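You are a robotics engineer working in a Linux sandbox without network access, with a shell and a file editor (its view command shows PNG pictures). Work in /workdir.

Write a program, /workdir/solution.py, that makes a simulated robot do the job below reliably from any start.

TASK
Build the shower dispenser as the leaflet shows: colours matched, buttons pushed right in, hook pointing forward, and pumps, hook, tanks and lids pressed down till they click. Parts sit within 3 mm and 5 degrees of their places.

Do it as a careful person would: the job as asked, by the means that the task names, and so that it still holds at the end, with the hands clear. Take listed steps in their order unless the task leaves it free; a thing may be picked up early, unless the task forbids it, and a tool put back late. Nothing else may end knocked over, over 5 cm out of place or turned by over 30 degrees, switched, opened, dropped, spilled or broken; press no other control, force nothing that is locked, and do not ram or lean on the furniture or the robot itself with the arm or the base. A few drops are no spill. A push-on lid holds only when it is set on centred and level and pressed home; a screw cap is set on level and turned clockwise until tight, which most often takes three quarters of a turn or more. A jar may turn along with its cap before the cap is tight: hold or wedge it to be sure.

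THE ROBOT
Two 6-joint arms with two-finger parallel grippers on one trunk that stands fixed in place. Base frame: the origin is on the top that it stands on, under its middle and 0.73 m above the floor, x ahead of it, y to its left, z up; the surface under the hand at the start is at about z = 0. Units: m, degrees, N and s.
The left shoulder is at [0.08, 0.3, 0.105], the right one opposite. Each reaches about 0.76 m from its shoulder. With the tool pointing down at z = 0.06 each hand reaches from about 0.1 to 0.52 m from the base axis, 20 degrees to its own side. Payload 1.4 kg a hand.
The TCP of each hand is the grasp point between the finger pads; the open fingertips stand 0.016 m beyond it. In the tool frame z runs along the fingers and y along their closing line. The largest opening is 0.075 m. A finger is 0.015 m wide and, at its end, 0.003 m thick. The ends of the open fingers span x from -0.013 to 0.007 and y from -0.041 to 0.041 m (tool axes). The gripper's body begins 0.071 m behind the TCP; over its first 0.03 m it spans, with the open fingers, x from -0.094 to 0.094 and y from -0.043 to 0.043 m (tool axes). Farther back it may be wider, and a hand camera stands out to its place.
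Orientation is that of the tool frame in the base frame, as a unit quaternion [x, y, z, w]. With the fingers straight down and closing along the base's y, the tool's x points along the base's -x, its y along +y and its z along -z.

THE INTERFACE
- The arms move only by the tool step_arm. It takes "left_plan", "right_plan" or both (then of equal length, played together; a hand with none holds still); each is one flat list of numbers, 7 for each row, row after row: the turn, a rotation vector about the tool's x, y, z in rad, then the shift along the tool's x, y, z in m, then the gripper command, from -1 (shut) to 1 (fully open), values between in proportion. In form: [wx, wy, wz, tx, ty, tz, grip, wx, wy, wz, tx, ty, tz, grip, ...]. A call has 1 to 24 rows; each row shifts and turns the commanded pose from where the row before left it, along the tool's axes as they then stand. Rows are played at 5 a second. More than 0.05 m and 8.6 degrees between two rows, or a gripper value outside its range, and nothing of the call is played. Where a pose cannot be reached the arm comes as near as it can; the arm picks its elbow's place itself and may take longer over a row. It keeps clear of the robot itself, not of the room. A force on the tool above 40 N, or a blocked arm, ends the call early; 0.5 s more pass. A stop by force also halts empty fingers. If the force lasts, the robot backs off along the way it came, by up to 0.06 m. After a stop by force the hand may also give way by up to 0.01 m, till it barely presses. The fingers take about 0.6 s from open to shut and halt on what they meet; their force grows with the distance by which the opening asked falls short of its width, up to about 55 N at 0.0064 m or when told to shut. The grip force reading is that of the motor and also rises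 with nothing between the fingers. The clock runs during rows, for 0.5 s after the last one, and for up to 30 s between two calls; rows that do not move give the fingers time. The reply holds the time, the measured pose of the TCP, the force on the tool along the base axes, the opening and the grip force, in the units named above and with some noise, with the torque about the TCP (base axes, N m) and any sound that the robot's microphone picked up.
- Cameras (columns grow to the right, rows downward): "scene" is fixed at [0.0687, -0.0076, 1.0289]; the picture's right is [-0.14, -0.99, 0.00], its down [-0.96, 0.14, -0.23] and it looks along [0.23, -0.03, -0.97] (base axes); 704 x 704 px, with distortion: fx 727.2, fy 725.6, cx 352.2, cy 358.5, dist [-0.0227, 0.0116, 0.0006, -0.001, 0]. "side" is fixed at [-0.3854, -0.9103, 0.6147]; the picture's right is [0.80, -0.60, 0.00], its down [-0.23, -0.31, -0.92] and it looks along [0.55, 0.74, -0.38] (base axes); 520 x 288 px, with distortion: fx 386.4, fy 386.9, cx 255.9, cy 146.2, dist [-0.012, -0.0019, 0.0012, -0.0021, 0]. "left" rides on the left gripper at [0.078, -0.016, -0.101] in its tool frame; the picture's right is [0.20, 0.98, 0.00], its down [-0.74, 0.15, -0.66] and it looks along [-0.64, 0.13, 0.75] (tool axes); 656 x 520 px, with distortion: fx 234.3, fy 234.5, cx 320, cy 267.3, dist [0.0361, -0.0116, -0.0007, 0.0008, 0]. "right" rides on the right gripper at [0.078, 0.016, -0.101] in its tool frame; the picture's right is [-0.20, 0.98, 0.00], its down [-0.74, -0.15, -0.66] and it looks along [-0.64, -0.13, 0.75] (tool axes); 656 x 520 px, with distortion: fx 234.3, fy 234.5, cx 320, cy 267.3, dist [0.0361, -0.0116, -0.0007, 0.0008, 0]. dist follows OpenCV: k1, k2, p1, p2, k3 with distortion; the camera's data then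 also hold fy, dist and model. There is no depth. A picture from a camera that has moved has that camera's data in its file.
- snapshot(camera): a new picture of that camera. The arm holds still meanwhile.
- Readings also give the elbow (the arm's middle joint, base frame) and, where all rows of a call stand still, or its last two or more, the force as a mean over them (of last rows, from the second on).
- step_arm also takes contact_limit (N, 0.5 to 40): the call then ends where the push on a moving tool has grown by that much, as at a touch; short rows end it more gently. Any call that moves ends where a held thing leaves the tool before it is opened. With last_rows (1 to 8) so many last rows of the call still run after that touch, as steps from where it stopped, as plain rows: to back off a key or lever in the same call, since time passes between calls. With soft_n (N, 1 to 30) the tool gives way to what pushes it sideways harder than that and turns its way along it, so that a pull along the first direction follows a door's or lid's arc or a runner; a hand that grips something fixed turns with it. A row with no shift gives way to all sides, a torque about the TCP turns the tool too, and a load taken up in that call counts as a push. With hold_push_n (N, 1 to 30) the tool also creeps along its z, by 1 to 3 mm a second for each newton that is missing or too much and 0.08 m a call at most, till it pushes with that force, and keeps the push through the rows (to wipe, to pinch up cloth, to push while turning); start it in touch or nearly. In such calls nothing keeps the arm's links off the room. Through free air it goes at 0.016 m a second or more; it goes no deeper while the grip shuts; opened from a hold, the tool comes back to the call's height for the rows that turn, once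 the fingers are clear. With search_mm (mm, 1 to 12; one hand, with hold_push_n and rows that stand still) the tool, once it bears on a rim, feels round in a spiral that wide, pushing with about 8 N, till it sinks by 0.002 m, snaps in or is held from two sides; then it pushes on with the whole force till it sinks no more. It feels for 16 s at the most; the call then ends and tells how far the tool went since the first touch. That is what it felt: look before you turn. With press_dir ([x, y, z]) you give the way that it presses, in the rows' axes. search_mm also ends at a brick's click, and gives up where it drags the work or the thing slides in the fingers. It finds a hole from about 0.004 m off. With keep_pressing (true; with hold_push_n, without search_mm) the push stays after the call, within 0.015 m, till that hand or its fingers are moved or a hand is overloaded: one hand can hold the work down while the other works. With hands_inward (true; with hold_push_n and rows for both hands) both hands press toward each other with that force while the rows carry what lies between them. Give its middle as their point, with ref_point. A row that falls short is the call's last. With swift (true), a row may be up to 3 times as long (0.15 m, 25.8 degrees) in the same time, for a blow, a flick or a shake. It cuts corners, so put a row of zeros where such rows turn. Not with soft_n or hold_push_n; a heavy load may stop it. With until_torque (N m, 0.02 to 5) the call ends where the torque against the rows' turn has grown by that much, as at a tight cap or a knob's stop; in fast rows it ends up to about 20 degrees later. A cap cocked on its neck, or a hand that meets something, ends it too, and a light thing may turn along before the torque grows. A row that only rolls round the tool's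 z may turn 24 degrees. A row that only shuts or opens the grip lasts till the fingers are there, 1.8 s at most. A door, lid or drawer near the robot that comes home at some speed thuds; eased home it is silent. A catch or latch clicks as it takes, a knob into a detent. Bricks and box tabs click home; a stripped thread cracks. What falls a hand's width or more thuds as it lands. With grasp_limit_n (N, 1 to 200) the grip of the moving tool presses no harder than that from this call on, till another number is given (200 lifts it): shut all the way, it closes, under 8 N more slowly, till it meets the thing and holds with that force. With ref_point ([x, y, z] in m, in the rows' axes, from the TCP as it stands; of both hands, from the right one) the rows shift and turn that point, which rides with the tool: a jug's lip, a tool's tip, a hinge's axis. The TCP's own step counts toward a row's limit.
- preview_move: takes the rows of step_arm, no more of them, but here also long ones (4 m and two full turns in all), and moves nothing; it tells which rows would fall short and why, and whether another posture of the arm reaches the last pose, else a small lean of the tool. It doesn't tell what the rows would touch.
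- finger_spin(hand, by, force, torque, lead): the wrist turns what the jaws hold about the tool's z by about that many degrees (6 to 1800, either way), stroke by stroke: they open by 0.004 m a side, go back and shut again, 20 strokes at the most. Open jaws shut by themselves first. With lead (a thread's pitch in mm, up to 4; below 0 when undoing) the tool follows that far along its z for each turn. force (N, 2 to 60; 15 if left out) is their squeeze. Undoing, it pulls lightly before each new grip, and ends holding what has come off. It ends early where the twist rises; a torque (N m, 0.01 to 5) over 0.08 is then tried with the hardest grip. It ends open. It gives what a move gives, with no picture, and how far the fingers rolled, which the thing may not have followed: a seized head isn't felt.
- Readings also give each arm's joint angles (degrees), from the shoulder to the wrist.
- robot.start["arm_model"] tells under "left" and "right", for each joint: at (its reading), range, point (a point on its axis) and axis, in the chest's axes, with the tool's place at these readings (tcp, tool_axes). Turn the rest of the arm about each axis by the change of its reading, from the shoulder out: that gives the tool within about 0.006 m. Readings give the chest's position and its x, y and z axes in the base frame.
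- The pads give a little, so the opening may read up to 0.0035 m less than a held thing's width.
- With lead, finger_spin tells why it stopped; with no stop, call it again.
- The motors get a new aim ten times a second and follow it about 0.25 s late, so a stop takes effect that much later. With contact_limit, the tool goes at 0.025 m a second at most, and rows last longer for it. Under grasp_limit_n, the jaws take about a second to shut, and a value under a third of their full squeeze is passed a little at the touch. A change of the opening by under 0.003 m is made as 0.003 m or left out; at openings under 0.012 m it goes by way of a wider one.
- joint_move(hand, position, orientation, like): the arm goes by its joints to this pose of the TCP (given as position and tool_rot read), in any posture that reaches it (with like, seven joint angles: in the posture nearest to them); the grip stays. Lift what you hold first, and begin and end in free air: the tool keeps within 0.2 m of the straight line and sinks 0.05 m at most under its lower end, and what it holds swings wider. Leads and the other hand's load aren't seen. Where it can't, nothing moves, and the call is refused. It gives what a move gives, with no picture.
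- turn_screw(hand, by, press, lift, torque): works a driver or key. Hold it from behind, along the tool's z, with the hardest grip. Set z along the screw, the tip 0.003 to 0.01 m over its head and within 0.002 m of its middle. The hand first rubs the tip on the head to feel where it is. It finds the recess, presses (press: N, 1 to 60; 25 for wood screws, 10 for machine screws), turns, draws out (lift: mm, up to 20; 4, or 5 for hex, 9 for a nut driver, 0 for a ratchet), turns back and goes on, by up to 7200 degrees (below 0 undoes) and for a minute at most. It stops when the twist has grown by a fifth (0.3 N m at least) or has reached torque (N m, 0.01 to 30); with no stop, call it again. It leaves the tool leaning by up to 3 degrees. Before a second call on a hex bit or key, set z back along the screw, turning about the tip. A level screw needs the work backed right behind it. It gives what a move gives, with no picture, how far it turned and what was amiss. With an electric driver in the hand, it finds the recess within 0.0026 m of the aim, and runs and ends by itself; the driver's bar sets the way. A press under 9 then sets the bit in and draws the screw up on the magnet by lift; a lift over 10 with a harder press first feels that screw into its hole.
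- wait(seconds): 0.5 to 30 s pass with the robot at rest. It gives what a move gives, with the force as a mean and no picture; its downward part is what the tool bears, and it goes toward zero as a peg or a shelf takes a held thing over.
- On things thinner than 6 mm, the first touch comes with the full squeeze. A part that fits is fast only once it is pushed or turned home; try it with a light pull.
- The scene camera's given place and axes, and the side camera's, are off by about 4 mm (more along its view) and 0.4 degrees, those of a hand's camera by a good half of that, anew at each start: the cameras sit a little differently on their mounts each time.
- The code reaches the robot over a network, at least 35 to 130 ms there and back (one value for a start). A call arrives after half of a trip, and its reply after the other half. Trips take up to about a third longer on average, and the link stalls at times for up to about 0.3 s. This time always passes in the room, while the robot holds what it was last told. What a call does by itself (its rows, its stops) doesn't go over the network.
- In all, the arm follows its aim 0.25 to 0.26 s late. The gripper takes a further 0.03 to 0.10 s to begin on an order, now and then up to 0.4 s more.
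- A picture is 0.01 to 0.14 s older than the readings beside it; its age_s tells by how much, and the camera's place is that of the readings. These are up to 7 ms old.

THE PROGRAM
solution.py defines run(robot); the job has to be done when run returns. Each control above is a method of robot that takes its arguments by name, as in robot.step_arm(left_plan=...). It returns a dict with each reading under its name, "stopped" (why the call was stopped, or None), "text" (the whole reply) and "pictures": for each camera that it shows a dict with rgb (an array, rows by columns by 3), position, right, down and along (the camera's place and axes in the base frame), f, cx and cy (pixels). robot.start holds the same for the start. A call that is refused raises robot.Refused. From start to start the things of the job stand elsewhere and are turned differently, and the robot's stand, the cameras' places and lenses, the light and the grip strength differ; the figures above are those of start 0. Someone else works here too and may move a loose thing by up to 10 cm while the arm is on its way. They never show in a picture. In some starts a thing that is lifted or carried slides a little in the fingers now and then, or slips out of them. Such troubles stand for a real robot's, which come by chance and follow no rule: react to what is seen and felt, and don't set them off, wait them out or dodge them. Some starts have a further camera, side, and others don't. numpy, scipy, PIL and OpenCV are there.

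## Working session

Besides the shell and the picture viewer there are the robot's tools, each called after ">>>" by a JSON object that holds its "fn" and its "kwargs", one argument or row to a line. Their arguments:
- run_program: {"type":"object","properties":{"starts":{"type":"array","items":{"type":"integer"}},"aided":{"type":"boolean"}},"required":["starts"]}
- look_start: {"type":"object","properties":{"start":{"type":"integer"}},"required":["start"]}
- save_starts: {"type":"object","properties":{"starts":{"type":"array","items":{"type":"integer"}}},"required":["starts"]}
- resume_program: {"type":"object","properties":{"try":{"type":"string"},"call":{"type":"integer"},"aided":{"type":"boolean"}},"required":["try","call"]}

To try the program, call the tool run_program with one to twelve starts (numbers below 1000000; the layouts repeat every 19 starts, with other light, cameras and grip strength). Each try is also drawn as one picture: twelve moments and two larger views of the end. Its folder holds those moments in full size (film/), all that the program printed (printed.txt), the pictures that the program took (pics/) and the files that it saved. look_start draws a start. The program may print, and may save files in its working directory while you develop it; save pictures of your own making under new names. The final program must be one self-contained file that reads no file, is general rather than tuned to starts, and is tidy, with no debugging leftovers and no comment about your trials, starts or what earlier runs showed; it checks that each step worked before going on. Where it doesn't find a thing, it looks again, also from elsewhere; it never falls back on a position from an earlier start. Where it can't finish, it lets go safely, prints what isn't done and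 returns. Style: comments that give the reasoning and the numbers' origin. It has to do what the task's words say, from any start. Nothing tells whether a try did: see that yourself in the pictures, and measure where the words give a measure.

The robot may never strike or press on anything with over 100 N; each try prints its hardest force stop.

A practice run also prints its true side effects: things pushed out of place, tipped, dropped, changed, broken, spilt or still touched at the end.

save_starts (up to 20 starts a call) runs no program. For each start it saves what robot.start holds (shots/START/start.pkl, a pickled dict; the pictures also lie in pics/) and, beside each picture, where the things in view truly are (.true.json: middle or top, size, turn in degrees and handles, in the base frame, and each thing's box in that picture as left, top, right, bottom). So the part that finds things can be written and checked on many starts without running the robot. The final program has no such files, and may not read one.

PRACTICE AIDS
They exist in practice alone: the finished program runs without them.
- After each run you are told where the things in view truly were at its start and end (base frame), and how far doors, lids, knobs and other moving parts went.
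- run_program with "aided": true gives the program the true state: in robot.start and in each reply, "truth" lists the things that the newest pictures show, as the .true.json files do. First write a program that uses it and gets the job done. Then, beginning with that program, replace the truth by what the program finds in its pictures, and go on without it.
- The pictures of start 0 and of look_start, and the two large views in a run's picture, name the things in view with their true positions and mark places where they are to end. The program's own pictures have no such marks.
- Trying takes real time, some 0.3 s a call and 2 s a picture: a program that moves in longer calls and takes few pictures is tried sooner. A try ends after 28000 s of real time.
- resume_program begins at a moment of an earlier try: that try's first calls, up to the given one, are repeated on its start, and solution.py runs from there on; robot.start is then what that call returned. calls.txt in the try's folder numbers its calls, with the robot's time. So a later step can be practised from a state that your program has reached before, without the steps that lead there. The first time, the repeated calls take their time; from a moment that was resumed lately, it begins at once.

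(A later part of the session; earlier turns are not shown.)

```bash
cd /workdir; cat src/i_job.py
```

```text
# --------------------------------------------------------------------------
# The job.
# --------------------------------------------------------------------------

SURE = 0.5  # the body scores 0.6 to 0.9 where it is truly found
WORKSPACE = ([-140, -120, 0], [150, 130, 100])  # nothing is laid aside before or behind the body
ALOFT = [box([100, -900, 0], [900, 900, 125])]  # kept clear while tall parts may stand anywhere


class Job:
    def __init__(self, robot):
        self.robot, self.bench, self.rng = robot, Bench(), np.random.default_rng(0)
        self.arms = [Arm(robot, hand) for hand in SIDE]
        for arm, other in zip(self.arms, self.arms[::-1]):
            arm.neighbour = other.outline(other.parked)
        self.scene = given_pose(robot.start["pictures"]["scene"])
        self.searches = self.setbacks = 0

    # ----- Getting about

    def boxes(self, arm, *without):
        return self.bench.obstacles(*without) + [one for other in self.arms if other is not arm
                                                 for one in other.outline(other.q)]

    def move(self, arm, goal, extra=()):
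        boxes, load = self.boxes(arm) + list(extra), arm.load()
        for _ in range(3):
            way = route(arm.wanted, goal, lambda q: arm.gaps(q, arm.opening, boxes, load), self.rng)
            if way is not None:
                return arm.travel(way[1:])
        raise Trouble(f"the {arm.hand} arm finds no free way")

    def clear_start(self):
        """The fingers may start round the top of a standing tank: first straight up."""
        for arm in self.arms:
            lifts = arm.solve(shift(np.arange(0, 0.05, 0.005)[:, None] * Z) @ arm.tool())
            arm.follow(lifts[limit_gap(lifts) >= min(limit_gap(arm.q), DEG) - 1e-6])
            arm.travel([READY, arm.parked])

    def viewpoints(self, arm, target, count, extra=()):
        """Postures, unlike each other, that show a point to the hand's camera from 15 to 28 cm."""
        draws = self.rng.normal(size=(8000, 7))
        along = unit(draws[:, :3] * [0.6, 0.6, 0.2] + [0.4, 0, -1])
        right = unit(np.cross(along, draws[:, 3:6]))
        eye = target - along * self.rng.uniform(0.15, 0.28, (len(draws), 1))
        # The fingers fill the picture's lower half, so the point is put above the middle.
        cameras = rigid(np.stack([right, np.cross(along, right), along], -1), eye) @ about(X, -0.3 + 0.08 * draws[:, 6])
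        q = arm.solve(cameras @ inverse(arm.mount))
        in_sight = box_gaps(np.linspace(eye, target, 20, axis=1), 0, self.bench.fixtures()).min(-1) > 0
        q = q[in_sight & (limit_gap(q) > 8 * DEG)]
        q = q[arm.gaps(q, FULL_GAP, self.boxes(arm) + list(extra)).min(-1) > 0.03]
        if not len(q):
            return []
        chosen = [q[length(q - np.median(q, 0)).argmin()]]
        while len(chosen) < count:
            chosen.append(q[length((q[:, None] - chosen) * LEVER).min(1).argmax()])
        return chosen

    # ----- Looking

    def picture(self, camera):
        return self.robot.snapshot(camera=camera)["pictures"][camera]

    @staticmethod
    def hold_view(arm, view, tool):
        """Put a hand's view at a pose of its tool, with the fingers and their load in the way."""
        view.pose, view.solids = tool @ arm.mount, placed(finger_shape(arm.gap), tool)
        if arm.part is not None:
            view.solids += placed(arm.part.shape, tool @ inverse(arm.grasp), 3 * MM)

    def register(self, arm, view):
        """Correct what is known of an arm's errors by the bench in its camera's view."""
        sigma, best = arm.uncertainty(), None
        near = np.clip(1.5 * sigma, spread(0.5, 2), spread(1.5, 6))  # how far one fit reaches
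        lost = (sigma > near).any()
        for attempt in range(40 if lost else 6):
            errors = self.rng.multivariate_normal(np.zeros(15), arm.doubt) * min(attempt / 4, 1)
            tool = arm.tool() @ twist(arm.slopes() @ errors + near * self.rng.normal(size=6) * (attempt > 0))
            self.hold_view(arm, view, tool)
            found = self.bench.locate(view, near, tool)
            if found.count > (40 if lost else 12) and (best is None or found.merit > best[0].merit):
                best = found, self.bench.body @ inverse(found.pose) @ tool
            if best is not None and best[0].score > SURE + 0.15:
                break
        # Seen from low down, the body's shaded front scores 0.4. That will do where little is in doubt.
        good = best is not None and best[0].score > (SURE if lost or best[0].count < 60 else 0.37)
        if good:
            self.hold_view(arm, view, best[1])
            found = self.bench.locate(view, spread(0.5, 2), best[1])
            arm.learn(self.bench.body @ inverse(found.pose) @ best[1], found.weight)
        self.hold_view(arm, view, arm.tool())
        return good

    def look(self, arm, doubtful=False):
        view = View(self.picture(arm.hand), arm.mount)
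        self.register(arm, view)
        if arm.part is not None:
            self.find_in_hand(arm, view, doubtful)
        return view

    def find_in_hand(self, arm, view, doubtful):
        """Between flat pads a part can only slide, and turn about the closing line."""
        tool, solids, chrome = arm.tool(), self.bench.solids(), arm.part.shape.chrome
        view.solids = placed(finger_shape(arm.gap), tool)
        # Glare may wash a face's colour out, and chrome shows only faint steps in brightness.
        view.blind = np.maximum(view.blind, 0.8 if chrome else 0.6)
        guess, pads = tool @ inverse(arm.grasp), tool @ shift(PAD * Z)

        def near(pose, degrees, millimetres):
            sigma = spread([0.6, degrees, 0.6], [millimetres, 0.4, millimetres])
            return fit([view], arm.part.shape, pose, sigma, pads, solids)

        def lead(one):
            """The farther a part would have slipped, the better it must fit there."""
            far, turn = apart(inverse(guess) @ pads, inverse(one.pose) @ pads)
            need = (0.08 if chrome else 0.04) + (far / MM + turn / DEG) * (0.001 if doubtful else 0.005)
            return min(one.score - best.score, (one.merit - best.merit) / best.count) - need

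        best = near(guess, 1.3, 1.2)
        # It may have been taken askew, or have slipped; but the few edges of a hidden part fit anything.
        in_sight = best.count > 0.6 * len(view.edges(arm.part.shape, guess)[0])
        if in_sight:
            angles = np.arange(-45, 46, 5) if doubtful or best.score < SURE + 0.05 else np.arange(-12, 13, 3)
            slides = spread(0, [4, 0, 4]) * self.rng.normal(size=(len(angles), 6))
            slipped = pads @ about(Y, angles * DEG) @ twist(slides) @ inverse(pads)
            rough = sorted((near(one @ guess, 4, 5) for one in slipped), key=lead)
            found = max((near(one.pose, 3, 2.5) for one in rough[-4:]), key=lead)
            if found.score > SURE and lead(found) > 0:
                best = found
        self.debug = best
        if best.score > 0.37:  # where it truly is, a held part scores 0.4 or more
            arm.grasp, arm.unseen = inverse(best.pose) @ tool, 0
        else:
            arm.unseen += in_sight
        self.hold_view(arm, view, tool)

    def calibrate(self, arm):
        """Find the camera's place by the fingers, then the arm's errors by the body."""
        # Until then the hand may be 3 cm off, so it stays above the tallest part.
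        mount, fingers, good = arm.mount, [], 0
        for q in self.viewpoints(arm, self.bench.body[:3, 3] + (DECK + 1) * MM * Z, 8, ALOFT):
            self.move(arm, q, ALOFT)
            picture = self.picture(arm.hand)
            fingers.append(View(picture, mount))
            found = fit(fingers, finger_shape(arm.gap), np.eye(4), spread(0.25, [1.7, 1.7, 3]), mount)
            arm.mount = inverse(found.pose) @ mount
            good += self.register(arm, View(picture, mount))
            if good == 4:
                return self.move(arm, arm.parked, ALOFT)
        raise Trouble(f"the {arm.hand} camera does not find the dispenser body")

    def scene_view(self):
        return View(self.picture("scene"), self.scene)

    def find_bench(self):
        view = self.scene_view()
        if not self.bench.find_body(view):
            raise Trouble("the dispenser body is not to be seen")
        # The body, standing level on the table, fixes the frame that all else is measured in.
        found = self.bench.locate(view, spread(0.5, [5, 5, 8]), view.pose)
        self.scene = view.pose = self.bench.body @ inverse(found.pose) @ view.pose
        self.bench.find_surroundings(view)

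    def park(self, but=None):
        for arm in self.arms:
            if arm is not but and not arm.is_parked():
                self.move(arm, arm.parked)

    def survey(self):
        self.park()
        view = self.scene_view()
        self.bench.review(view, False)
        return view

    def look_at(self, spot, number=1, extra=()):
        """The view from one of a spot's viewpoints, with the nearer hand that has any."""
        for arm in sorted(self.arms, key=lambda arm: length(arm.stand - spot)):
            self.park(but=arm)
            for q in self.viewpoints(arm, spot, number, extra)[-1:]:
                self.move(arm, q, extra)
                if arm.opening < FULL_GAP:
                    arm.set_fingers(FULL_GAP)
                yield self.look(arm)
                return

    def search(self, wanted):
        """Seek parts with the hands' cameras, each time from other sides."""
        bench, scene = self.bench, self.survey()
        self.searches += 1
        # One that has been handled may have dropped into its seat, or beside it.
        for part in (part for part in wanted if part.handled and part.pose is None):
            for seat in bench.seats(part):
                face = seat[:3, 3] - 1.1 * seat[:3, :3] @ part.kind.nose
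                there = [(seat @ pose, half) for pose, half in part.kind.boxes]
                for view in self.look_at(face, self.searches, ALOFT + there):
                    found = bench.in_seat(view, part, seat)
                    if found.score - bench.mistrust(part, seat) > 0.35 and found.count > 12:
                        part.seat, part.pose = seat, found.pose
            if part.pose is None:
                bench.on_top(scene, part)
        # The board is gone over in ten fields, first those that the scene camera sees least of.
        fields = carry(bench.body, np.mgrid[-80:66:145, -300:301:150, 25:26].reshape(3, -1).T * MM)
        around = np.mgrid[-70:71:14, -70:71:14, 0:1].reshape(3, -1).T * MM
        for field in sorted(fields, key=lambda field: scene.sees(field + around, bench.solids()).mean()):
            if any(part.pose is None for part in wanted):
                for view in self.look_at(field, self.searches, ALOFT):
                    bench.review(view, True)

    def lose(self, part, why):
        if part.pose is not None:
            self.bench.ghosts.append((part.kind.name, part.pose[:3, 3]))
        part.pose = part.seat = None
        raise Trouble(f"the {part.name} {why}")

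    # ----- Taking and putting

    def hover(self, arm, station, tool, load=NO_LOAD):
        """A pose over another in which the arm has room to come and go."""
        poses = shift((station.clear(tool) + np.arange(0, 0.1, 0.01)[:, None]) * station.out) @ tool
        q = arm.solve(poses)
        within = np.minimum.accumulate(limit_gap(q)) > 2 * DEG
        within[0] = True
        room = arm.gaps(q[within], arm.opening, station.boxes, load).min(-1)
        return poses[np.minimum(room, 20 * MM).argmax()]

    @staticmethod
    @contextlib.contextmanager
    def way_out(arm, *poses):
        """At close quarters, trouble first takes the hand back by these poses."""
        try:
            yield
        except Trouble:
            with contextlib.suppress(Trouble):
                arm.ease()
                if arm.part is None and arm.opening == 0 and arm.gap > 3 * MM:
                    arm.set_fingers(arm.gap + OPENING)
            for pose in poses:
                with contextlib.suppress(Trouble):
                    arm.glide(pose, 5 * MM)
            raise

    def fetch(self, plan):
        """Bring a hand over the part, look again, and plan again until the hand is in place."""
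        part, arm = plan.part, None
        for _ in range(5):
            cost, chosen, tool, number, here = plan.pick(near=arm)
            if not np.isfinite(cost):
                raise Trouble(f"there is no way to take the {part.name}")
            width, off = part.kind.widths[number], inverse(chosen.tool()) @ tool
            if chosen is arm and across(off[:3, 3], arm.tool()[2, :3]) < 15 * MM \
                    and length(untwist(off)[:3]) < 15 * DEG:
                break
            arm = chosen
            self.park(but=arm)
            arm.opening = here.opening(arm, tool, width)
            self.move(arm, arm.solve(self.hover(arm, here, tool)))
            if part in self.bench.review(self.look(arm), True):
                self.lose(part, "is not where it was")
        else:
            raise Trouble(f"the {part.name} looks different each time")

        arm.opening = here.opening(arm, tool, width)
        with self.way_out(arm, shift(here.clear(tool) * Z) @ tool):
            arm.settle(shift((here.clear(tool) - 15 * MM) * Z) @ tool, 15 * MM * Z, Z, PAD * Z, 1.3 * MM)
            arm.glide(tool, 6 * MM)
            miss = untwist(inverse(tool) @ arm.tool())
            arm.set_fingers(0)
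            if not -5 * MM < arm.gap - width < 3 * MM:
                raise Trouble(f"the fingers did not close on the {part.name}")
            if part.kind is BUTTON and width > 30 * MM:  # the pads give by 0.7 mm
                felt = (36 if arm.gap < 36.3 * MM else 38) * MM
                part.pose = part.pose @ turns(4)[int(abs(felt - width) > MM)]
                part.bias, width = 1, felt
            # The pads centre and square the part, so only the rest of the miss stays.
            arm.grasp = inverse(part.pose) @ tool @ twist(miss * [0, 1, 0, 1, 0, 1])
            arm.part, arm.width, arm.taken_at, arm.unseen, arm.landings = part, width, tool, 0, 0
            part.pose, part.held, part.handled = None, True, True
            arm.glide(self.hover(arm, here, tool, arm.load()))
        self.look(arm, doubtful=self.bench.may_lean(part, here.pose))
        return arm

    def shove(self, part, arm, poses, by):
        self.park(but=arm)
        arm.opening, pose = 0, part.pose
        self.move(arm, arm.solve(poses[0]))
        if part in self.bench.review(self.look(arm), True):
            self.lose(part, "is not where it was")
        if apart(pose, part.pose)[0] < 6 * MM:  # else the stroke must be planned anew
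            with self.way_out(arm, poses[0]):
                for tool in poses:
                    arm.glide(tool, 4 * MM)
            part.pose = shift(by) @ pose

    def deliver(self, plan, arm):
< truncated lines 297-313 >
...l()
        part.pose, part.held, arm.part = tool @ inverse(arm.grasp), False, None
        arm.set_fingers(arm.width + OPENING)
        arm.opening = station.opening(arm, tool, arm.width)
        arm.glide(self.hover(arm, station, tool), 6 * MM)

    def set_down(self, arm, station):
        part, tool = arm.part, station.pose @ arm.grasp
        # If it lands too soon in two places, it lies otherwise in the fingers than it seems.
        arm.landings += 1
        lower = arm.glide if arm.landings < 3 else arm.nose_in
        with self.way_out(arm, shift(station.clear(tool) * Z) @ tool):
            lower(shift(8 * MM * Z) @ tool, 8 * MM)
            lower(shift(-2 * MM * Z) @ tool, 3 * MM)
            self.let_go(arm, station)
        part.pose = station.pose

    def insert(self, arm, station):
        """Peck at the seat until the part sinks in: line it up, go in lightly, else lift it off."""
        part, kind, out, pose = arm.part, arm.part.kind, station.out, station.pose
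        clearance = station.depth + 3 * MM
        back = station.lead[0] - out * clearance
        back *= min(1, 14 * MM / length(back))
        side = np.cross(out, station.seat[:3, 1])
        clicks, grasp = arm.clicks, arm.grasp
        with self.way_out(arm, *(shift(np.vstack([out * clearance, station.lead])) @ pose @ grasp)):
            for lead in station.lead[-2::-1]:
                arm.glide(shift(lead) @ pose @ grasp)
            for peck in range(9):
                # Should the camera mislead, later pecks go round its aim, 137 degrees apart.
                nudge = spin(out * peck * 137 * DEG)[:3, :3] @ side * 0.4 * kind.slack * max(peck - 1, 0) ** 0.5
                goal = shift(nudge) @ pose
                for _ in range(3):
                    gate = shift(out * clearance) @ goal @ arm.grasp
                    nose = carry(inverse(arm.grasp), kind.nose[None])[0]
                    arm.settle(gate, back, out, nose, 0.4 * kind.slack)
                    self.check_hold(arm, grasp)
                    aside = arm.aside(shift(out * clearance) @ goal @ arm.grasp, out, nose)
                    if aside < 0.6 * kind.slack:
                        break
                if aside > 2 * kind.slack:
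                    raise Trouble(f"the {part.name} cannot be lined up")
                if self.sink(arm, station, goal @ arm.grasp, nose):
                    part.seat, part.presses, part.felt = station.seat, 0, 0
                    self.let_go(arm, station)
                    if arm.clicks > clicks and kind is not BUTTON:
                        part.arrive()
                    return
                arm.glide(shift(out * clearance) @ goal @ arm.grasp, 4 * MM)
            raise Trouble(f"the {part.name} does not go into its seat")

    def sink(self, arm, station, goal, nose):
        """Go in with a few newtons. Tells whether the part is deep enough to stay."""
        def short():
            end = carry(arm.tool() @ inverse(arm.grasp), kind.nose[None]) - carry(station.pose, kind.nose[None])
            return end[0] @ station.out

        kind = arm.part.kind
        arm.nose_in(goal, 2.5 * MM)
        for force in (4, 7, 10) if kind is LID else (4, 7):  # a lid is a tight fit from the start
            # A button that has caught at the mouth would wedge there and lift the light body.
            if short() > 2 * MM and (kind is not BUTTON or short() < station.depth - 6 * MM):
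                arm.bear(goal, -station.out, nose, force * slanted(-station.out))
        arm.ease()
        self.check_hold(arm, arm.grasp)
        beside = arm.aside(station.pose @ arm.grasp, station.out, carry(inverse(arm.grasp), kind.nose[None])[0])
        return station.depth - short() > kind.stays and beside < kind.slack + 2.5 * MM

    def check_hold(self, arm, grasp):
        """Look. The room at a seat was reckoned for a grasp, and does not allow for another."""
        self.look(arm)
        far, turn = apart(grasp, arm.grasp)
        if far > 6 * MM or turn > 9 * DEG or arm.unseen > 1:
            raise Trouble(f"the {arm.part.name} has shifted in the fingers")

    # ----- Pressing home

    def measure(self, part, view):
        """By how much a part stands proud of its seat."""
        found = self.bench.in_seat(view, part, part.seat)
        self.debug = found
        if found.score > 0.3:
            part.pose = found.pose
        elif found.count > 12 and part.kind is not HOOK:  # that one is too faint to be sure of
            self.lose(part, "is not in its seat")
        return (part.seat[:3, 3] - part.pose[:3, 3]) @ part.seat[:3, :3] @ part.kind.way

    def best_push(self, part):
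        """An arm that is out already is worth something."""
        return min((Push(arm, part.kind, part.seat, self.bench.obstacles(part)) for arm in self.arms),
                   key=lambda push: push.cost + 0.5 * push.arm.is_parked())

    def press(self, part):
        """Look how a part sits, and push it in harder step by step until it clicks."""
        push = self.best_push(part)
        if not np.isfinite(push.cost):
            raise Trouble(f"there is no room to press the {part.name}")
        arm, slides = push.arm, part.kind is BUTTON
        self.park(but=arm)
        arm.opening = push.gap + 5 * MM * (push.gap > 0)
        self.move(arm, arm.solve(push.before(push.rise)))
        proud = max(self.measure(part, self.look(arm)), 0)
        # A button has no catch: it is home if it is seen there after a push. The camera
        # errs by about 1 mm, so the more pushes there were, the more is put down to that.
        if slides and part.presses and proud < min(1 + part.presses / 2, 2.8) * MM:
            return part.arrive()
        if not slides and part.presses > 2 and max(proud, part.felt) < 2.8 * MM:
            print(f"The {part.name} is down, but no click was heard.")
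            return part.arrive()
        if part.kind in (TANK, LID) and part.presses > 1 and part.felt > 3.5 * MM:  # caught on something
            part.seat = None
            return self.convey(Plan(self.bench, self.arms, part, keep_free=[]))
        part.presses += 1
        # The robot stops at a reading of 40 N, to which some 46 N are commanded.
        forces = LIGHT * np.linspace(0.6, min(part.presses, 3), 2) if slides else (10, 18, 25, 31, 37, 43, 49)
        clicks = arm.clicks
        try:
            with self.way_out(arm, push.before(push.rise)):
                arm.settle(push.before(push.rise - 18 * MM if push.width else proud + 5 * MM),
                           -15 * MM * push.way, push.way, push.point, 1.2 * MM)
                if push.width:
                    arm.glide(push.before(proud), 5 * MM)
                    arm.set_fingers(0)
                    if arm.gap < push.width - 6 * MM:
                        self.lose(part, "is not felt in its seat")
                arm.nose_in(push.tool, 3 * MM)
                for force in forces:
                    if arm.clicks == clicks or part.jolted:  # then the click may be of the part beneath
                        beyond = arm.bear(push.tool, push.way, push.point, force * slanted(push.way))
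                        part.felt = -beyond if force == forces[0] else part.felt
                        if beyond > (6 + force / 4) * MM:  # the arm flexes by 0.12 mm for each newton
                            self.lose(part, "is not felt in its seat")
                arm.ease()
                if push.width:
                    arm.set_fingers(push.gap)
                arm.glide(push.before(push.rise), 6 * MM)
        finally:
            if arm.clicks > clicks and part.seat is not None and not slides:
                part.arrive()

    def inspect(self):
        """The later work may have jolted a button, as nothing holds them in."""
        for view in self.look_at(carry(self.bench.body, np.array([[-60, BAY["pink"], 50]]) * MM)[0]):
            for part in self.bench.of(BUTTON):
                part.home, part.presses = False, 0
                if self.measure(part, view) < 1.8 * MM:
                    part.arrive()

    # ----- The order of work

    def pursue(self, plan, cost):
        """Follow a plan; or first lay a neighbour aside or shove the part clear, if that comes cheaper."""
        part, choices = plan.part, [(min(cost, 99) + plan.part.attempts, self.convey, plan)]
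        if choices[0][0] < 4 * REGRASP + 1:
            return self.convey(plan)
        places = np.array([part.pose] + self.bench.seats(part))[:, :3, 3] * [1, 1, 0]
        keep_free = [box([-100, -100, 0], [100, 100, 100], shift(place)) for place in places]
        keep_free.append(box(*WORKSPACE, self.bench.body))
        for other in self.bench.others(part):
            distance = length(places - other.pose[:3, 3] * [1, 1, 0]).min()
            if other.seat is None and distance < 0.15:
                eased = min(Plan(self.bench, self.arms, part, plan.keep_free, other).pick()[0], 50 + 100 * distance)
                if eased + REGRASP < cost:
                    aside = Plan(self.bench, self.arms, other, keep_free)
                    choices.append((eased + REGRASP + aside.pick()[0], self.convey, aside))
        if min(choice[0] for choice in choices) > SHOVE + REGRASP:
            cost, *stroke = plan.shove()
            choices.append((cost + SHOVE, self.shove, part, *stroke))
        _, action, *arguments = min(choices, key=lambda choice: choice[0])
        action(*arguments)

    def advance(self, waiting):
        """Bring one of the parts of the present step nearer to being home."""
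        for part in waiting:
            if part.seat is not None:
                part.attempts += 1
                return self.press(part)
        self.survey()
        if any(part.pose is None for part in waiting):
            self.search(waiting)
            if any(part.seat is not None for part in waiting):
                return
        plans = [Plan(self.bench, self.arms, part) for part in waiting if part.pose is not None]
        if not plans:
            raise Trouble(f"the {waiting[0].name} is not to be found")
        # Between two others, the middle tank would have little room and be hard to see: it goes first.
        cost, plan = min(((plan.pick()[0], plan) for plan in plans),
                         key=lambda one: one[0] + one[1].part.attempts - 4 * (one[1].part.name == "pink tank"))
        plan.part.attempts += 1
        if not np.isfinite(cost) and plan.part.attempts % 2:  # it may lie otherwise than it seems from afar
            for view in self.look_at(plan.part.pose[:3, 3], plan.part.attempts // 2 + 1, ALOFT):
                if plan.part in self.bench.review(view, True):
                    self.lose(plan.part, "is not where it seemed to be")
            return
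        self.pursue(plan, cost)

    def convey(self, plan):
        for _ in range(4):
            if self.deliver(plan, self.fetch(plan)) in plan.goals:
                break
            plan = Plan(self.bench, self.arms, plan.part, plan.keep_free)

    def make_way(self, part):
        """Lay a part aside if the tanks, once they stand, would bar the hands from it."""
        if part.pose is not None and part.seat is None:
            tanks = box([-20, -78, DECK], [35, 104, 170], self.bench.body)
            fixed = self.bench.obstacles(*(other for other in self.bench.parts if other.seat is None))
            now, later = (Station(part.kind, part.pose, fixed + more).costs(self.arms).min() for more in ([], [tanks]))
            if later > min(now, SHOVE) + 2 * REGRASP:
                plan = Plan(self.bench, self.arms, part, [box(*WORKSPACE, self.bench.body)])
                self.pursue(plan, plan.pick()[0])

    def recover(self):
        """Empty the hands: what has slipped out is looked for anew, what is held is laid down."""
        for arm in self.arms:
            part = arm.part
            if part is not None and arm.gap < arm.width - 6 * MM:
                arm.part, part.held = None, False
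            elif part is not None:
                self.bench.review(self.look(arm), True)
                self.deliver(Plan(self.bench, self.arms, part, keep_free=[]), arm)

    def heed_pops(self):
        """A pop does not tell which catch has let go, so all that can be got at are pressed again."""
        for arm in self.arms:
            for part in self.bench.uppermost() if arm.pops else ():
                part.home, part.jolted, part.presses = False, True, 0 if part.kind is BUTTON else 2
            arm.pops = 0

    def attempt(self, step, *arguments):
        """Tells whether a step went well. After many setbacks the job is given up."""
        try:
            self.recover()
            step(*arguments)
            return True
        except Exception as trouble:  # also a refused call, or sums that fail on an odd picture
            self.report(trouble)
            self.setbacks += 1
            if self.setbacks > 20:
                raise Trouble("there were too many setbacks") from trouble
            return False

    def persist(self, step, *arguments):
        while not self.attempt(step, *arguments):
            pass

    def undone(self, steps=STEPS):
        self.heed_pops()
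        return [part for kind in steps for part in self.bench.of(kind) if not part.home]

    def build(self, steps):
        """Work on the earliest of these steps that is not done."""
        while undone := self.undone(steps):
            waiting = [part for part in undone if part.kind is undone[0].kind]
            if min(part.attempts for part in waiting) > 15:
                raise Trouble(f"the {waiting[0].name} does not go home")
            self.attempt(self.advance, waiting)

    def begin(self):
        self.clear_start()
        self.persist(self.find_bench)
        for arm in self.arms:
            self.persist(self.calibrate, arm)
        self.attempt(self.search, self.bench.parts)  # what is not known cannot be steered clear of

    def work(self):
        self.begin()
        self.build(STEPS[:STEPS.index(TANK)])
        for part in 3 * self.bench.parts:  # again, in case of a setback or a neighbour in the way
            self.attempt(self.make_way, part)
        self.build(STEPS)
        self.attempt(self.inspect)
        self.build(STEPS)

    def finish(self):
        """Lay down what is still held, take the hands clear, and tell how the work stands."""
        for step in (self.recover, self.recover, self.park, self.park) if self.bench.body is not None else ():
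            with contextlib.suppress(Trouble, self.robot.Refused):
                step()
        undone = ", ".join(part.name for part in self.undone())
        print(f"Not done: {undone}." if undone else "All parts are in their places.")

    def report(self, trouble):
        print(f"Setback: {trouble}.")


def run(robot):
    job = Job(robot)
    try:
        job.work()
    except Trouble as trouble:
        print(f"Stopped, as {trouble}.")
    finally:
        job.finish()
```

```bash
cd /workdir; sed -n 294,316p src/i_job.py; cat src/f_bench.py
```

```text
            part.pose = shift(by) @ pose

    def deliver(self, plan, arm):
        """Take the held part to its next station, planned anew if it has shifted on the way."""
        for _ in range(3):
            station = plan.place(arm)
            pose, grasp = station.pose, arm.grasp
            if station.seat is None:
                self.move(arm, arm.solve(self.hover(arm, station, pose @ grasp, arm.load())))
            else:
                self.move(arm, arm.solve(shift(station.lead[-1]) @ pose @ grasp))
            self.look(arm)
            far, turn = apart(grasp, arm.grasp)
            if far < 3 * MM and turn < 5 * DEG:
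                break
        (self.set_down if station.seat is None else self.insert)(arm, station)
        return station

    def let_go(self, arm, station):
        part, tool = arm.part, arm.tool()
        part.pose, part.held, arm.part = tool @ inverse(arm.grasp), False, None
        arm.set_fingers(arm.width + OPENING)
        arm.opening = station.opening(arm, tool, arm.width)


# --------------------------------------------------------------------------
# The bench: where everything is, as far as the pictures have shown it.
# --------------------------------------------------------------------------

BODY, LEAFLET = body_shape(), leaflet_shape()
LEAFLET_LEAN = about(Y, 30 * DEG)
BOARD = ([-136, -347, 0], [144, 373, BOARD_TOP])
# The scene camera's pole, which leans back from its foot, and the arms' feet and columns.
POLE = [box([-50, -50, 0], [50, 50, 45]), box([-40, -40, 0], [40, 40, 110]),
        box([-30, -30, 0], [30, 30, 700], shift(0.08 * Z) @ about(Y, -25 * DEG))]
STANDS = [box([x0, 300 * side - wide, 0], [x1, 300 * side + wide, z]) for side in (1, -1)
          for x0, x1, wide, z in ((18, 102, 112, 52), (22, 98, 38, 100))]
LEVEL = spread([0.3, 0.3, 4], [3, 3, 0.3])  # how unsure a part is that lies flat,
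TIPPED = spread([7, 7, 4], [3, 3, 4])       # and one that may lean on something
FOUND = 0.42                                # true fits score 0.5 to 0.9, false ones under 0.35
FAINT = 0.28                                # enough, in glare or blur, where a part is expected


def box_corners(pose, half):
    return carry(pose, block(-half, half))


class Bench:
    def __init__(self):
        self.body, self.leaflet, self.clutter = None, None, []
        self.ghosts = []  # kinds and places that a close look has shown to be empty
        self.parts = [Part(PUMP) for _ in COLOURS] + [Part(HOOK)] + [
            Part(kind, colour) for kind in (BUTTON, TANK, LID) for colour in COLOURS]

    # ----- What is where

    def of(self, kind):
        return [part for part in self.parts if part.kind is kind]

    def others(self, *without):
        return [part for part in self.parts if part.pose is not None and part not in without]

    def ground(self):
        return [box([-500, -900, -50], [900, 900, 0]), box(*BOARD, self.body)]

    def fixtures(self):
        body = [([FRONT, -111, 0], [40.5, 111, DECK]), ([36.5, -85, 0], [40.5, 107, PLATE_TOP]),
                ([-52, 88, 0], [53, 122, 20]), ([-52, -122, 0], [53, -88, 20])]  # the last two: its jig
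        if self.leaflet is None:  # then all that is behind the board is kept clear
            leaflet = box([0, -400, 0], [150, 400, 304], self.body @ shift(0.16 * X) @ LEAFLET_LEAN)
        else:
            leaflet = box([-5, -210, 0], [150, 210, 304], self.leaflet)
        return [box(*corners, self.body) for corners in body] + [leaflet] + POLE + STANDS + self.clutter

    def obstacles(self, *without):
        """Every box, the table and the board first."""
        return self.ground() + self.fixtures() + [one for part in self.others(*without)
                                                  for one in part.boxes()]

    def solids(self, *without):
        """What may hide a part."""
        return placed(BODY, self.body) + [one for part in self.others(*without)
                                          for one in placed(part.shape, part.pose)]

    def height(self, points):
        """Of the ground under these points."""
        local = carry(inverse(self.body), np.atleast_2d(points))[:, :2] / MM
        return ((local > BOARD[0][:2]) & (local < BOARD[1][:2])).all(1) * BOARD_TOP * MM

    def seats(self, part):
        """The free places where this part belongs."""
        columns = [BAY[part.colour]] if part.colour else BAY.values() if part.kind is PUMP else [0]
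        seats = [self.body @ shift(part.kind.seat + y * MM * Y) for y in columns]
        taken = [other.seat for other in self.parts if other.seat is not None and other is not part]
        return [seat for seat in seats if not any(np.allclose(seat, one) for one in taken)]

    def uppermost(self):
        """The parts in seats that no other one sits on."""
        seated = [part for part in self.parts if part.seat is not None]
        steps = [[other.seat[:3, 3] - part.seat[:3, 3] for other in seated] for part in seated]
        return [part for part, row in zip(seated, steps) if not any(z > MM > np.hypot(x, y) for x, y, z in row)]

    # ----- Finding things

    def find_body(self, view):
        """Its pink stripe is tried on every pink patch of about that size."""
        stripe, fits = np.array([-29.5, BAY["pink"], DECK]) * MM, []
        for points, area in view.blobs("pink", stripe[2], np.ones(view.size[::-1], np.uint8)):
            if 200 < area / MM ** 2 < 1200:
                poses = shift(points.mean(0)) @ turns(120) @ shift(-stripe)
                fits += [fit([view], BODY, pose, spread([0.1, 0.1, 2], [4, 4, 3]))
                         for pose in sweep(view, BODY, poses, (6 * MM, 6 * MM))[:1]]
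        best = max(fits, key=lambda one: one.score, default=None)
        if best is not None and best.score > FOUND:
            heading = np.arctan2(best.pose[1, 0], best.pose[0, 0])
            self.body = shift(best.pose[:3, 3] * [1, 1, 0]) @ about(Z, heading)
        return self.body is not None

    def locate(self, view, sigma, frame):
        """Correct a view's pose by the body and the parts that are home in it."""
        home = [part for part in self.parts if part.home]
        shape = BODY.joined((part.shape, inverse(self.body) @ part.pose) for part in home)
        rest = [one for part in self.others(*home) for one in placed(part.shape, part.pose)]
        return fit([view], shape, self.body, sigma, frame, rest)

    def find_surroundings(self, view):
        """The leaflet, somewhere behind the board, and the cloth beside it."""
        poses = self.body @ shift(0.18 * X) @ about(Z, np.arange(-24, 25, 2) * DEG) @ LEAFLET_LEAN
        fits = [fit([view], LEAFLET, pose, spread([0.1, 0.5, 1.5], [5, 5, 0.3]), solids=self.solids())
                for pose in sweep(view, LEAFLET, poses, (0.06, 0.18), self.solids())[:2]]
        best = max(fits, key=lambda one: one.score, default=None)
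        if best is not None and best.score > 0.3:
            self.leaflet = best.pose
        for points, area in view.blobs("yellow", 0.025, self.work_area(view)):
            if area > 0.06 ** 2:
                middle, size, angle = cv2.minAreaRect(points[:, :2].astype(np.float32))
                # Its ragged, soft fringe may be brushed; the heap is up to 7 cm high.
                self.clutter.append((shift([*middle, 0.03]) @ about(Z, angle * DEG),
                                     np.r_[np.multiply(size, 0.4), 0.03]))

    def work_area(self, view):
        middle = self.body[1, 3]
        return view.outline(block([0.03, middle - 0.62, 0], [0.68, middle + 0.62, 0.001]))

    def unexplained(self, view):
        """The pixels of the work area that no known thing covers."""
        known = [box_corners(*one) for one in self.fixtures()[:2] + STANDS]
        known += [part.corners() for part in self.others()]
        if self.leaflet is not None:
            known.append(carry(self.leaflet, LEAFLET.corners))
        covered = np.max([view.outline(corners) for corners in known], 0)
        return self.work_area(view) & (1 - cv2.dilate(covered, np.ones((3, 3), np.uint8)))

    def lay(self, view, part, pose):
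        """Move a pose along the line of sight until the part just touches the ground."""
        ray = pose[:3, 3] - view.pose[:3, 3]
        points = carry(pose, np.vstack([part.shape.points, part.shape.corners]))
        return shift(ray * (self.height(points) - points[:, 2]).max() / min(ray[2], -0.03)) @ pose

    def level(self, view, part, guess):
        """The pose nearest to a guess in which a part lies flat, along the line of sight."""
        up = guess[:3, :3] @ part.kind.nearest_rest(guess)[0]
        righting = spin(unit(np.cross(up, Z)) * np.arccos(min(up[2], 1)))
        flat = shift(guess[:3, 3]) @ righting @ rigid(guess[:3, :3])
        ray, lowest = flat[:3, 3] - view.pose[:3, 3], carry(flat, part.shape.corners)[:, 2].min()
        # It lies on the ground under its middle, unless it would then reach well into the board.
        for ground in (self.height(flat[:3, 3])[0], BOARD_TOP * MM):
            pose = shift(ray * (ground - lowest) / min(ray[2], -0.03)) @ flat
            if self.height(carry(pose, 0.75 * part.shape.corners)).max() <= ground:
                break
        return pose

    def over_edge(self, part, pose):
        """The way off the board, if a part lies across its edge or within 6 mm outside it."""
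        beyond = (carry(inverse(self.body) @ pose, part.shape.corners)[:, None, :2] / MM
                  - np.array(BOARD)[:, :2]) * [[-1], [1]]
        if beyond.max() > 0 and beyond.max((1, 2)).min() < 6:
            return self.body[:3, :3] @ [-X, -Y, X, Y][beyond.max(0).argmax()]

    def may_lean(self, part, pose):
        balls = part.kind.balls
        touching = box_gaps(carry(pose, balls[:, :3]), balls[:, 3], self.obstacles(part)[2:]).min() < 0
        return touching or self.over_edge(part, pose) is not None

    def refit(self, view, part, guess):
        """Fit a loose part near a guess: lying flat, unless leaning explains it better."""
        solids, level = self.solids(part), self.level(view, part, guess)
        if carry(guess, part.shape.corners)[:, 2].min() > (DECK - 20) * MM:  # it is up on the body
            return fit([view], part.shape, guess, spread(3, 2), solids=solids)
        flat = fit([view], part.shape, level, LEVEL, solids=solids)
        if part.kind in (PUMP, HOOK, TANK):  # most of their edges fit just as well the wrong way round
            support = [view.support(part.shape, flat.pose @ flip, solids) for flip in FLIPS]
            if max(support) > support[0] + 4:
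                flip = FLIPS[np.argmax(support)]
                guess, level = guess @ flip, flat.pose @ flip
                flat = fit([view], part.shape, level, LEVEL, solids=solids)
        if not self.may_lean(part, flat.pose):
            return flat
        starts, outward = [guess], self.over_edge(part, flat.pose)
        if outward is not None:
            tilts = about(np.cross(Z, outward), np.array([10, 20, 30]) * DEG)
            starts += [self.lay(view, part, shift(flat.pose[:3, 3]) @ tilt @ rigid(flat.pose[:3, :3]))
                       for tilt in tilts]
        rough = (fit([view], part.shape, start, TIPPED, solids=solids) for start in starts)
        tipped = max((fit([view], part.shape, self.lay(view, part, one.pose), spread(2, [1.5, 1.5, 0.7]), solids=solids)
                      for one in rough), key=lambda one: one.merit)
        # A part across the board's edge is as likely to lean as not, and one that leant will still do so.
        lead = -0.03 if apart(level, guess)[1] > 6 * DEG else 0.12 if outward is None else 0.03
        return tipped if tipped.score > flat.score + lead else flat

    def mistrust(self, part, pose):
        """What is taken off a fit's score for an odd rest, and where such a part was sought in vain."""
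        ghosts = sum(name == part.kind.name and length(place - pose[:3, 3]) < 0.02 for name, place in self.ghosts)
        return 0.15 * ghosts + np.interp(part.kind.nearest_rest(pose)[1], (0, 0.1, 6), (0, 0.05, 0.1))

    def in_seat(self, view, part, seat):
        """The best fit of a part anywhere along its way into a seat."""
        kind, out = part.kind, -seat[:3, :3] @ part.kind.way
        if kind is HOOK:  # chrome on the white deck has no look of its own
            view.blind = np.ones_like(view.blind)
        sigma, solids = spread(1.5, 0.6 + 3 * abs(kind.way)), self.solids(part)
        return max((fit([view], part.shape, shift(out * proud) @ seat, sigma, solids=solids)
                    for proud in np.arange(0, kind.travel, 5 * MM)), key=lambda one: one.merit)

    def on_top(self, view, part):
        """Look for a part that may have fallen onto the deck or onto the tanks."""
        kind, solids, fits = part.kind, self.solids(part), []
        tanks = [tank.corners()[:, 2].max() for tank in self.of(TANK) if tank.seat is not None]
        for level in [DECK * MM] + tanks[:1]:
            for rest, period, _ in kind.rests:
                poses = self.body @ shift(level * Z) @ kind.lying(rest, period, 10)
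                for pose in sweep(view, part.shape, poses, (0.04, 0.11))[:2]:
                    fits.append(fit([view], part.shape, pose, spread([5, 5, 4], [3, 3, 2]), solids=solids))
                    fits[-1].score -= self.mistrust(part, fits[-1].pose)
        best = max(fits, key=lambda one: one.merit, default=None)
        self.debug = best
        if best is not None and best.score > FOUND + 0.05 and best.merit > 8:
            part.pose = best.pose

    def candidates(self, view, part, allowed):
        """Fits of a part to the unexplained patches of its colour, likeliest first."""
        kind, solids, fits = part.kind, self.solids(part), []
        look = part.colour or ("black" if kind is PUMP else "grey")
        face = np.prod(np.sort(2 * kind.half)[1:])
        # Pale wood is nearly grey, so patches of the hook must be grey beyond doubt.
        for points, area in view.blobs(look, BOARD_TOP * MM + kind.half.min(), allowed,
                                       0.75 if kind is HOOK else 0.5):
            if not 0.08 < area / face < 6:
                continue
            span = np.minimum(np.ptp(points[:, :2], axis=0) / 3 + kind.half.max() / 2, 0.055)
            under = self.height(points.mean(0))[0]
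            for rest, period, _ in (one for one in kind.rests if one[2] < 1 or part.handled):
                poses = kind.lying(rest, period, 10)
                spot = view.at_height(view.project(points.mean(0)), under + poses[0, 2, 3])[0]
                for pose in sweep(view, part.shape, shift([*spot[:2], under]) @ poses, span, solids)[:2]:
                    found = fit([view], part.shape, pose, LEVEL, solids=solids)
                    found.score -= self.mistrust(part, found.pose)
                    fits.append(found)
        return sorted(fits, key=lambda one: -one.merit)

    def find_parts(self, view):
        """Look for the parts that have no place. Large ones go first and hide their pixels."""
        tried = {}
        for part in sorted(self.parts, key=lambda part: -part.kind.half.prod()):
            if part.pose is not None or part.held:
                continue
            allowed = self.unexplained(view)
            if part.name not in tried:
                tried[part.name] = self.candidates(view, part, allowed)
            fits = [one for one in tried[part.name] if one.count > 12
                    and sample(allowed, view.project(one.pose[None, None, :3, 3])).all()]
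            fits = [self.refit(view, part, one.pose) for one in fits[:3] if one.merit >= 0.7 * fits[0].merit]
            for one in fits:
                one.score -= self.mistrust(part, one.pose)
            best = max(fits, key=lambda one: one.merit, default=None)
            if best is not None and best.score > FOUND and best.merit > 8:
                part.pose = best.pose
            part.debug = [round(one.score, 2) for one in fits]

    def review(self, view, close):
        """Check the loose parts in plain sight. Returns those that are nowhere in this view."""
        doubtful = []
        for part in [part for part in self.others() if part.seat is None]:
            sight = view.sees(carry(part.pose, part.shape.points), self.solids(part)).mean()
            if sight < 0.6 or close and length(part.pose[:3, 3] - view.pose[:3, 3]) > 0.28:
                continue
            found = self.refit(view, part, part.pose)
            if close and part.kind is BUTTON:  # only from close by can its 38 mm be told from its 36 mm
                turned = self.refit(view, part, part.pose @ turns(4)[1])
                if turned.score > found.score + part.bias:
                    found = turned
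                part.bias = max(part.bias, 0.08)
            if close and part.kind is LID and abs(found.pose[2, 2]) > 0.8:  # or which way up a lid is
                turned = self.refit(view, part, found.pose @ FLIPS[1])
                if turned.score > found.score + (-0.1 if found.pose[2, 2] < 0 else 0.13 if part.handled else 1):
                    found = turned
            part.debug = found.score
            if found.score > FAINT and (close or apart(found.pose, part.pose)[0] > 5 * MM):
                part.pose = found.pose
            # While a tank is missing, what passes for its button may be its label.
            suspect = part.kind is BUTTON and any(tank.colour == part.colour and tank.pose is None
                                                  and not tank.held for tank in self.of(TANK))
            if found.score < FOUND or suspect:
                doubtful.append((part, part.pose, found.score))
                part.pose = None
        self.find_parts(view)
        doubtful = [(part, pose, score) for part, pose, score in doubtful if part.pose is None]
        for part, pose, _ in doubtful:
            if box_gaps(pose[None, :3, 3], 0, self.obstacles()[2:]).min() > 0:  # not inside something else
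                part.pose = pose
        return [part for part, _, score in doubtful if score <= FAINT or part.pose is None]
```

```bash
cd /workdir; cat src/e_kit.py; cat dev/t65.py; cat dev/build.py dev/x5.py dev/x10.py dev/load.py
```

```text
# --------------------------------------------------------------------------
# The kit: how each kind of part can lie, can be held, and goes in.
# --------------------------------------------------------------------------

PAD = 10 * MM  # the spot of the pads that is put on a part, along the tool's z
UPRIGHT, ON_BACK, UPSIDE_DOWN = about(Y, np.array([0, 90, 180]) * DEG)
ON_LEFT, ON_RIGHT = about(X, np.array([-90, 90]) * DEG)
FLIPS = spin(np.pi * np.array([0 * X, X, Y, Z]))  # the turns after which a box fills the same room


class Kind:
    """Lengths are given in mm, and turns in degrees.

    boxes:  corners of the boxes that the part fills, its main one first
    twins:  the turns that leave it the same
    rests:  how it can lie, each with the turn about z after which that repeats, and a cost
            for being set down so: none for the usual ways, much for those that it only falls in
    grips:  closing axis, point between the pads, and a cost for being less good
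    seat:   its middle when home, in the body's frame, with y counted from its column
    way:    the direction in which it goes in
    travel: how far it goes in
    entries: the ways to put it in, the best first: how much of its travel it goes in
            the fingers, and the points by which it comes, counted back from the mouth
    stays:  how far it must be in to stay when it is let go
    slack:  how far beside its seat the play and the chamfers still guide it in
    """

    def __init__(self, name, shape, boxes, twins, rests, grips, seat, way, travel, entries, stays, slack):
        self.name, self.shape, self.twins, self.rests = name, shape, twins, rests
        self.corners = shape(COLOURS[0]).corners
        self.boxes = [box(*corners) for corners in boxes]
        self.half, self.way = self.boxes[0][1], way
        self.seat, self.travel = np.multiply(seat, MM), travel * MM
        self.stays, self.slack = stays * MM, slack * MM
        self.entries = [(depth * MM, np.multiply(lead, MM)) for depth, lead in entries]
        self.nose = way * (abs(way) @ self.half)  # the middle of the end that goes in first
        self.balls = np.vstack([self.fill(*one) for one in self.boxes])
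        holds, known = [], np.zeros((0, 4, 4))
        for axis, point, cost in grips:
            facing = rigid(np.array([np.cross(axis, np.roll(axis, 1)), axis, np.roll(axis, 1)]).T)
            width = 2 * self.half @ abs(axis)
            for angle in np.arange(0, 360, 10) * DEG:
                grasp = shift(np.multiply(point, MM)) @ facing @ about(Y, angle) @ shift(-PAD * Z)
                gaps = box_gaps(carry(grasp, hand_points(width + 2 * MM)), HAND_BALLS[:, 3], self.boxes)
                if gaps.min() > 0.5 * MM and (abs(known - grasp).max((1, 2)) > 1e-4).all():
                    holds.append((grasp, width, cost))
                    known = np.vstack([known, twins @ grasp])
        self.grasps, self.widths, self.costs = (np.array(column) for column in zip(*holds))

    @staticmethod
    def fill(pose, half):
        """Balls that fill a box."""
        count = np.ceil(half / (14 * MM))
        middles = np.array(list(itertools.product(*((2 * np.arange(n) + 1) / n - 1 for n in count))))
        return np.c_[carry(pose, middles * half), np.full(len(middles), 0.85 * length(half / count))]

    def nearest_rest(self, pose):
        """The part's own axis that would point up if it settled from a pose, and that rest's cost."""
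        ups = np.array([rest[2, :3] @ twin[:3, :3].T for rest, *_ in self.rests for twin in self.twins])
        best = (ups @ pose[2, :3]).argmax()
        return ups[best], self.rests[best // len(self.twins)][2]

    def lying(self, rest, period, step):
        """It rests this way at the origin, turned in steps."""
        return shift(-carry(rest, self.corners)[:, 2].min() * Z) @ about(Z, np.arange(0, period, step) * DEG) @ rest


def turns(count):
    return about(Z, np.arange(count) * 2 * np.pi / count)


PUMP = Kind("pump", lambda _: pump_shape(), [([-12, -12, -23], [12, 12, 23])], turns(24),
            rests=[(ON_BACK, 360, 0), (UPRIGHT, 1, 0)],
            grips=[(X, (0, 0, 0), 0), (Z, (0, 0, 0), 0.5), (-Z, (0, 0, 0), 0.5)],
            seat=(HOLE_X, 0, 55), way=-Z, travel=30, entries=[(10, [(0, 0, 25)])], stays=5, slack=2)
BUTTON = Kind("button", button_shape, [([-19, -18, -11], [19, 18, 11])], FLIPS,
              rests=[(UPRIGHT, 180, 0), (ON_BACK, 180, 0.1), (ON_LEFT, 180, 0.1)],
              grips=[(Y, (-12, 0, 0), 0), (Y, (-14, 0, 5), 0.6), (Y, (-16, 0, 8), 1.5),
                     (X, (0, 0, 0), 0), (Z, (0, 0, 0), 0.1)],
              seat=(-37.5, 0, WINDOW_Z - 0.4), way=X, travel=22, stays=11.5, slack=1.7,
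              entries=[(depth, [(-back, 0, 0), (-back, 0, 25)]) for depth, back in ((19, 17), (16, 10), (14, 9))])
HOOK = Kind("hook", lambda _: hook_shape(),
            [([-12, -8, -22], [12, 8, 22]), ([-33, -3, 9], [-12, 3, 15]), ([-37, -3, 9], [-28, 3, 25])],
            turns(1), rests=[(ON_LEFT, 360, 0), (ON_RIGHT, 360, 0), (UPRIGHT, 360, 0), (ON_BACK, 360, 0.1),
                             (about(Y, -58 * DEG), 360, np.inf), (about(Y, 176 * DEG), 360, np.inf)],  # on its wire
            grips=[(way * axis, point, cost) for way in (1, -1) for axis, point, cost in
                   ((Y, (0, 0, 8), 0), (X, (0, 3, -3), 0.1), (X, (0, -3, -3), 0.1), (Z, (2, 0, 0), 0.2))],
            seat=(SLOT[0], SLOT[1], 60), way=-Z, travel=24, entries=[(8, [(0, 0, 25)])], stays=4, slack=1.5)
TANK = Kind("tank", tank_shape, [([-27, -27, -47.5], [27, 27, 47.5])], turns(4),
            rests=[(ON_BACK, 360, 0), (UPRIGHT, 90, 0), (UPSIDE_DOWN, 90, 0.1)],
            grips=[(X, (0, 0, z), cost) for z, cost in ((-28, 0.2), (-8, 0.05), (12, 0), (32, 0.05))],
            seat=(HOLE_X, 0, DECK + 47.5), way=-Z, travel=16, stays=8, slack=4,
            # The arm may sag by 8 mm on the way, and the tank's edge must pass over the nozzle.
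            entries=[(16, [(-12, 0, high), (-65, 0, high + 6)]) for high in (20, 12)])
LID = Kind("lid", lid_shape, [([-27, -27, -9], [27, 27, 9])], turns(4),
           rests=[(UPRIGHT, 90, 0), (UPSIDE_DOWN, 90, np.inf), (ON_BACK, 360, 6)],
           grips=[(X, (0, 0, 6), 0), (X, (0, 0, 0), 1.5)],
           seat=(HOLE_X, 0, DECK + 98), way=-Z, travel=6, entries=[(4, [(0, 0, 22)])], stays=2, slack=2.3)
STEPS = (PUMP, BUTTON, HOOK, TANK, LID)  # the leaflet's order; its step 1 stands in the jig


class Part:
    def __init__(self, kind, colour=None):
        self.kind, self.colour, self.shape = kind, colour, kind.shape(colour)
        self.name = f"{colour} {kind.name}" if colour else kind.name
        self.pose = None     # None while it is held or not found
        self.seat = None     # the seat that it has been put into
        self.home = self.held = self.handled = self.jolted = False
        self.bias = 0        # how much better a button must look turned by 90 degrees to be believed so
        self.attempts = self.presses = 0
        self.felt = 0        # how proud of its seat it felt at the last push

    def arrive(self):
        self.home, self.pose = True, self.seat

    def boxes(self):
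        return [(self.pose @ pose, half) for pose, half in self.kind.boxes]

    def corners(self):
        return carry(self.pose, self.shape.corners)
from t64 import *
def shape2(c,rs):
    s=Shape(3); s.solid(np.vstack([rounded(27, 7.5, -3), rounded(27, 7.5, 7), rounded(24.5, 5, 9)]), c)
    s.solid(np.vstack([rounded(21, 4, -9), rounded(23, 4, -3)]))
    for r,z in rs: s.patch(rounded(r,4,z)[::-1],'crease')
    return s.finish()
E=pickle.load(open('lids.pkl','rb')); rows=[]
for e in E[int(sys.argv[1])::2]:
    job,v,p=get(e); b=job.bench; so=b.solids(p); row=[e[3],]
    P=p.pose if p.pose[2,2]>0 else p.pose@FLIPS[1]
    for rs in ([],[(23.3,-3)],[(23.3,-3),(22.5,-7.5)]):
        sh=shape2(p.colour,rs); f=[fit([v],sh,b.level(v,p,P@F),LEVEL,solids=so) for F in FLIPS[:2]]
        row+=[f[0].score,f[1].score,v.support(sh,f[1].pose,so)-v.support(sh,f[0].pose,so)]
    print('%3d'%row[0],' | '.join('%.2f %.2f %5.1f'%tuple(row[k:k+3]) for k in (1,4,7)),'%.0f'%(between(unit(v.pose[:3,3]-P[:3,3]),Z)/DEG),flush=True)
import glob,sys
src=''.join(open(f).read() for f in sorted(glob.glob('/workdir/src/*.py')))
if len(sys.argv)>1: src+='\n\nimport sys; sys.path.insert(0,"/workdir/dev")\n'+open('/workdir/dev/trace.py').read()+'\n'+open('/workdir/dev/'+sys.argv[1]).read()
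open('/workdir/solution.py','w').write(src); print(len(src.splitlines()),'lines')
class Cap(BaseException): pass
def _cap(s,*a):
    if s.robot.time>2900: raise Cap()
wrap(Job,'attempt',before=_cap)
def run(robot):
    R=Rec(robot); _tr[:]=[open('trace.txt','w'),R]; job=_job[0]=Job(R); t0=time.time()
    T('START',time.strftime('%H:%M:%S'))
    try: job.work(); T('DONE')
    except BaseException: T(traceback.format_exc()); print('failed',traceback.format_exc().splitlines()[-1])
    try: job.finish(); job.picture('scene')
    except BaseException: T(traceback.format_exc())
    T('END real %.0f cpu %.0f'%(time.time()-t0,time.process_time()))
exec(open('/workdir/dev/x5.py').read().replace('2900','3300'))
# dev only: let go of held parts on the way, to try the recovery
_dice=[None]; _dropped=[]
_follow=Arm.follow
def _travel(s,waypoints,_old=Arm.travel):
    if _dice[0] is None: _dice[0]=np.random.default_rng(int(s.robot.start['pictures']['scene']['rgb'].sum()))
    d=_dice[0]
    if s.part is None or len(_dropped)>=5 or s.part in _dropped or d.random()>0.27: return _old(s,waypoints)
    def follow(path):
        del s.follow
        _follow(s,path[:max(1,int(len(path)*min(1,d.uniform(0.05,1.25))))]); _dropped.append(s.part)
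        T('DROP',s.part.name,pstr(s.tool()@inverse(s.grasp)))
        s.set_fingers(s.width+0.012); s.set_fingers(0); s.give_up('was stopped (the held thing left the tool)')
    s.follow=follow; _old(s,waypoints)
Arm.travel=_travel
import glob,os,pickle,json,time,sys
_src=''.join(open(f).read() for f in sorted(glob.glob('/workdir/src/*.py')))
open('/tmp/core_%d.py'%os.getuid(),'w').write(_src)
exec(compile(_src,'/tmp/core_%d.py'%os.getuid(),'exec'))
from mont import mont
np.set_printoptions(suppress=True,linewidth=170,precision=2)
def read_pose(r,h): return rigid(Rotation.from_quat(r[h+'_tool_rot']).as_matrix(),r[h+'_position'])
def overlay(view,items,s=2,crop=None,solids=(),gamma=0.8):
    im=cv2.resize((255*(view.rgb/255)**gamma).astype(np.uint8),None,fx=s,fy=s,interpolation=cv2.INTER_CUBIC); U=[]
    for k,(sh,T) in enumerate(items):
        _,_,px,_=view.edges(sh,T,solids); U.append(px)
        for u in px: cv2.circle(im,tuple(np.round(((u+.5)*s-.5)*16).astype(int)),14,(255,0,0) if k==0 else (255,255,0),-1,cv2.LINE_AA,4)
    if crop and len(U[0]):
        c=(U[0].min(0)+U[0].max(0))/2*s; x,y=np.clip(c-crop/2,0,np.array(im.shape[1::-1])-crop).astype(int); im=im[y:y+crop,x:x+crop]
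    return im
def sixs(v): return '['+' '.join('%6.2f'%a for a in np.r_[v[:3]/DEG,v[3:]/MM])+']'
def tracing():
    """call as: exec(tracing())"""
    return "import rec,load,glob\nexec(open('/workdir/dev/trace.py').read(),vars(load))\nfrom load import *\nfrom load import _tr,_job"
```

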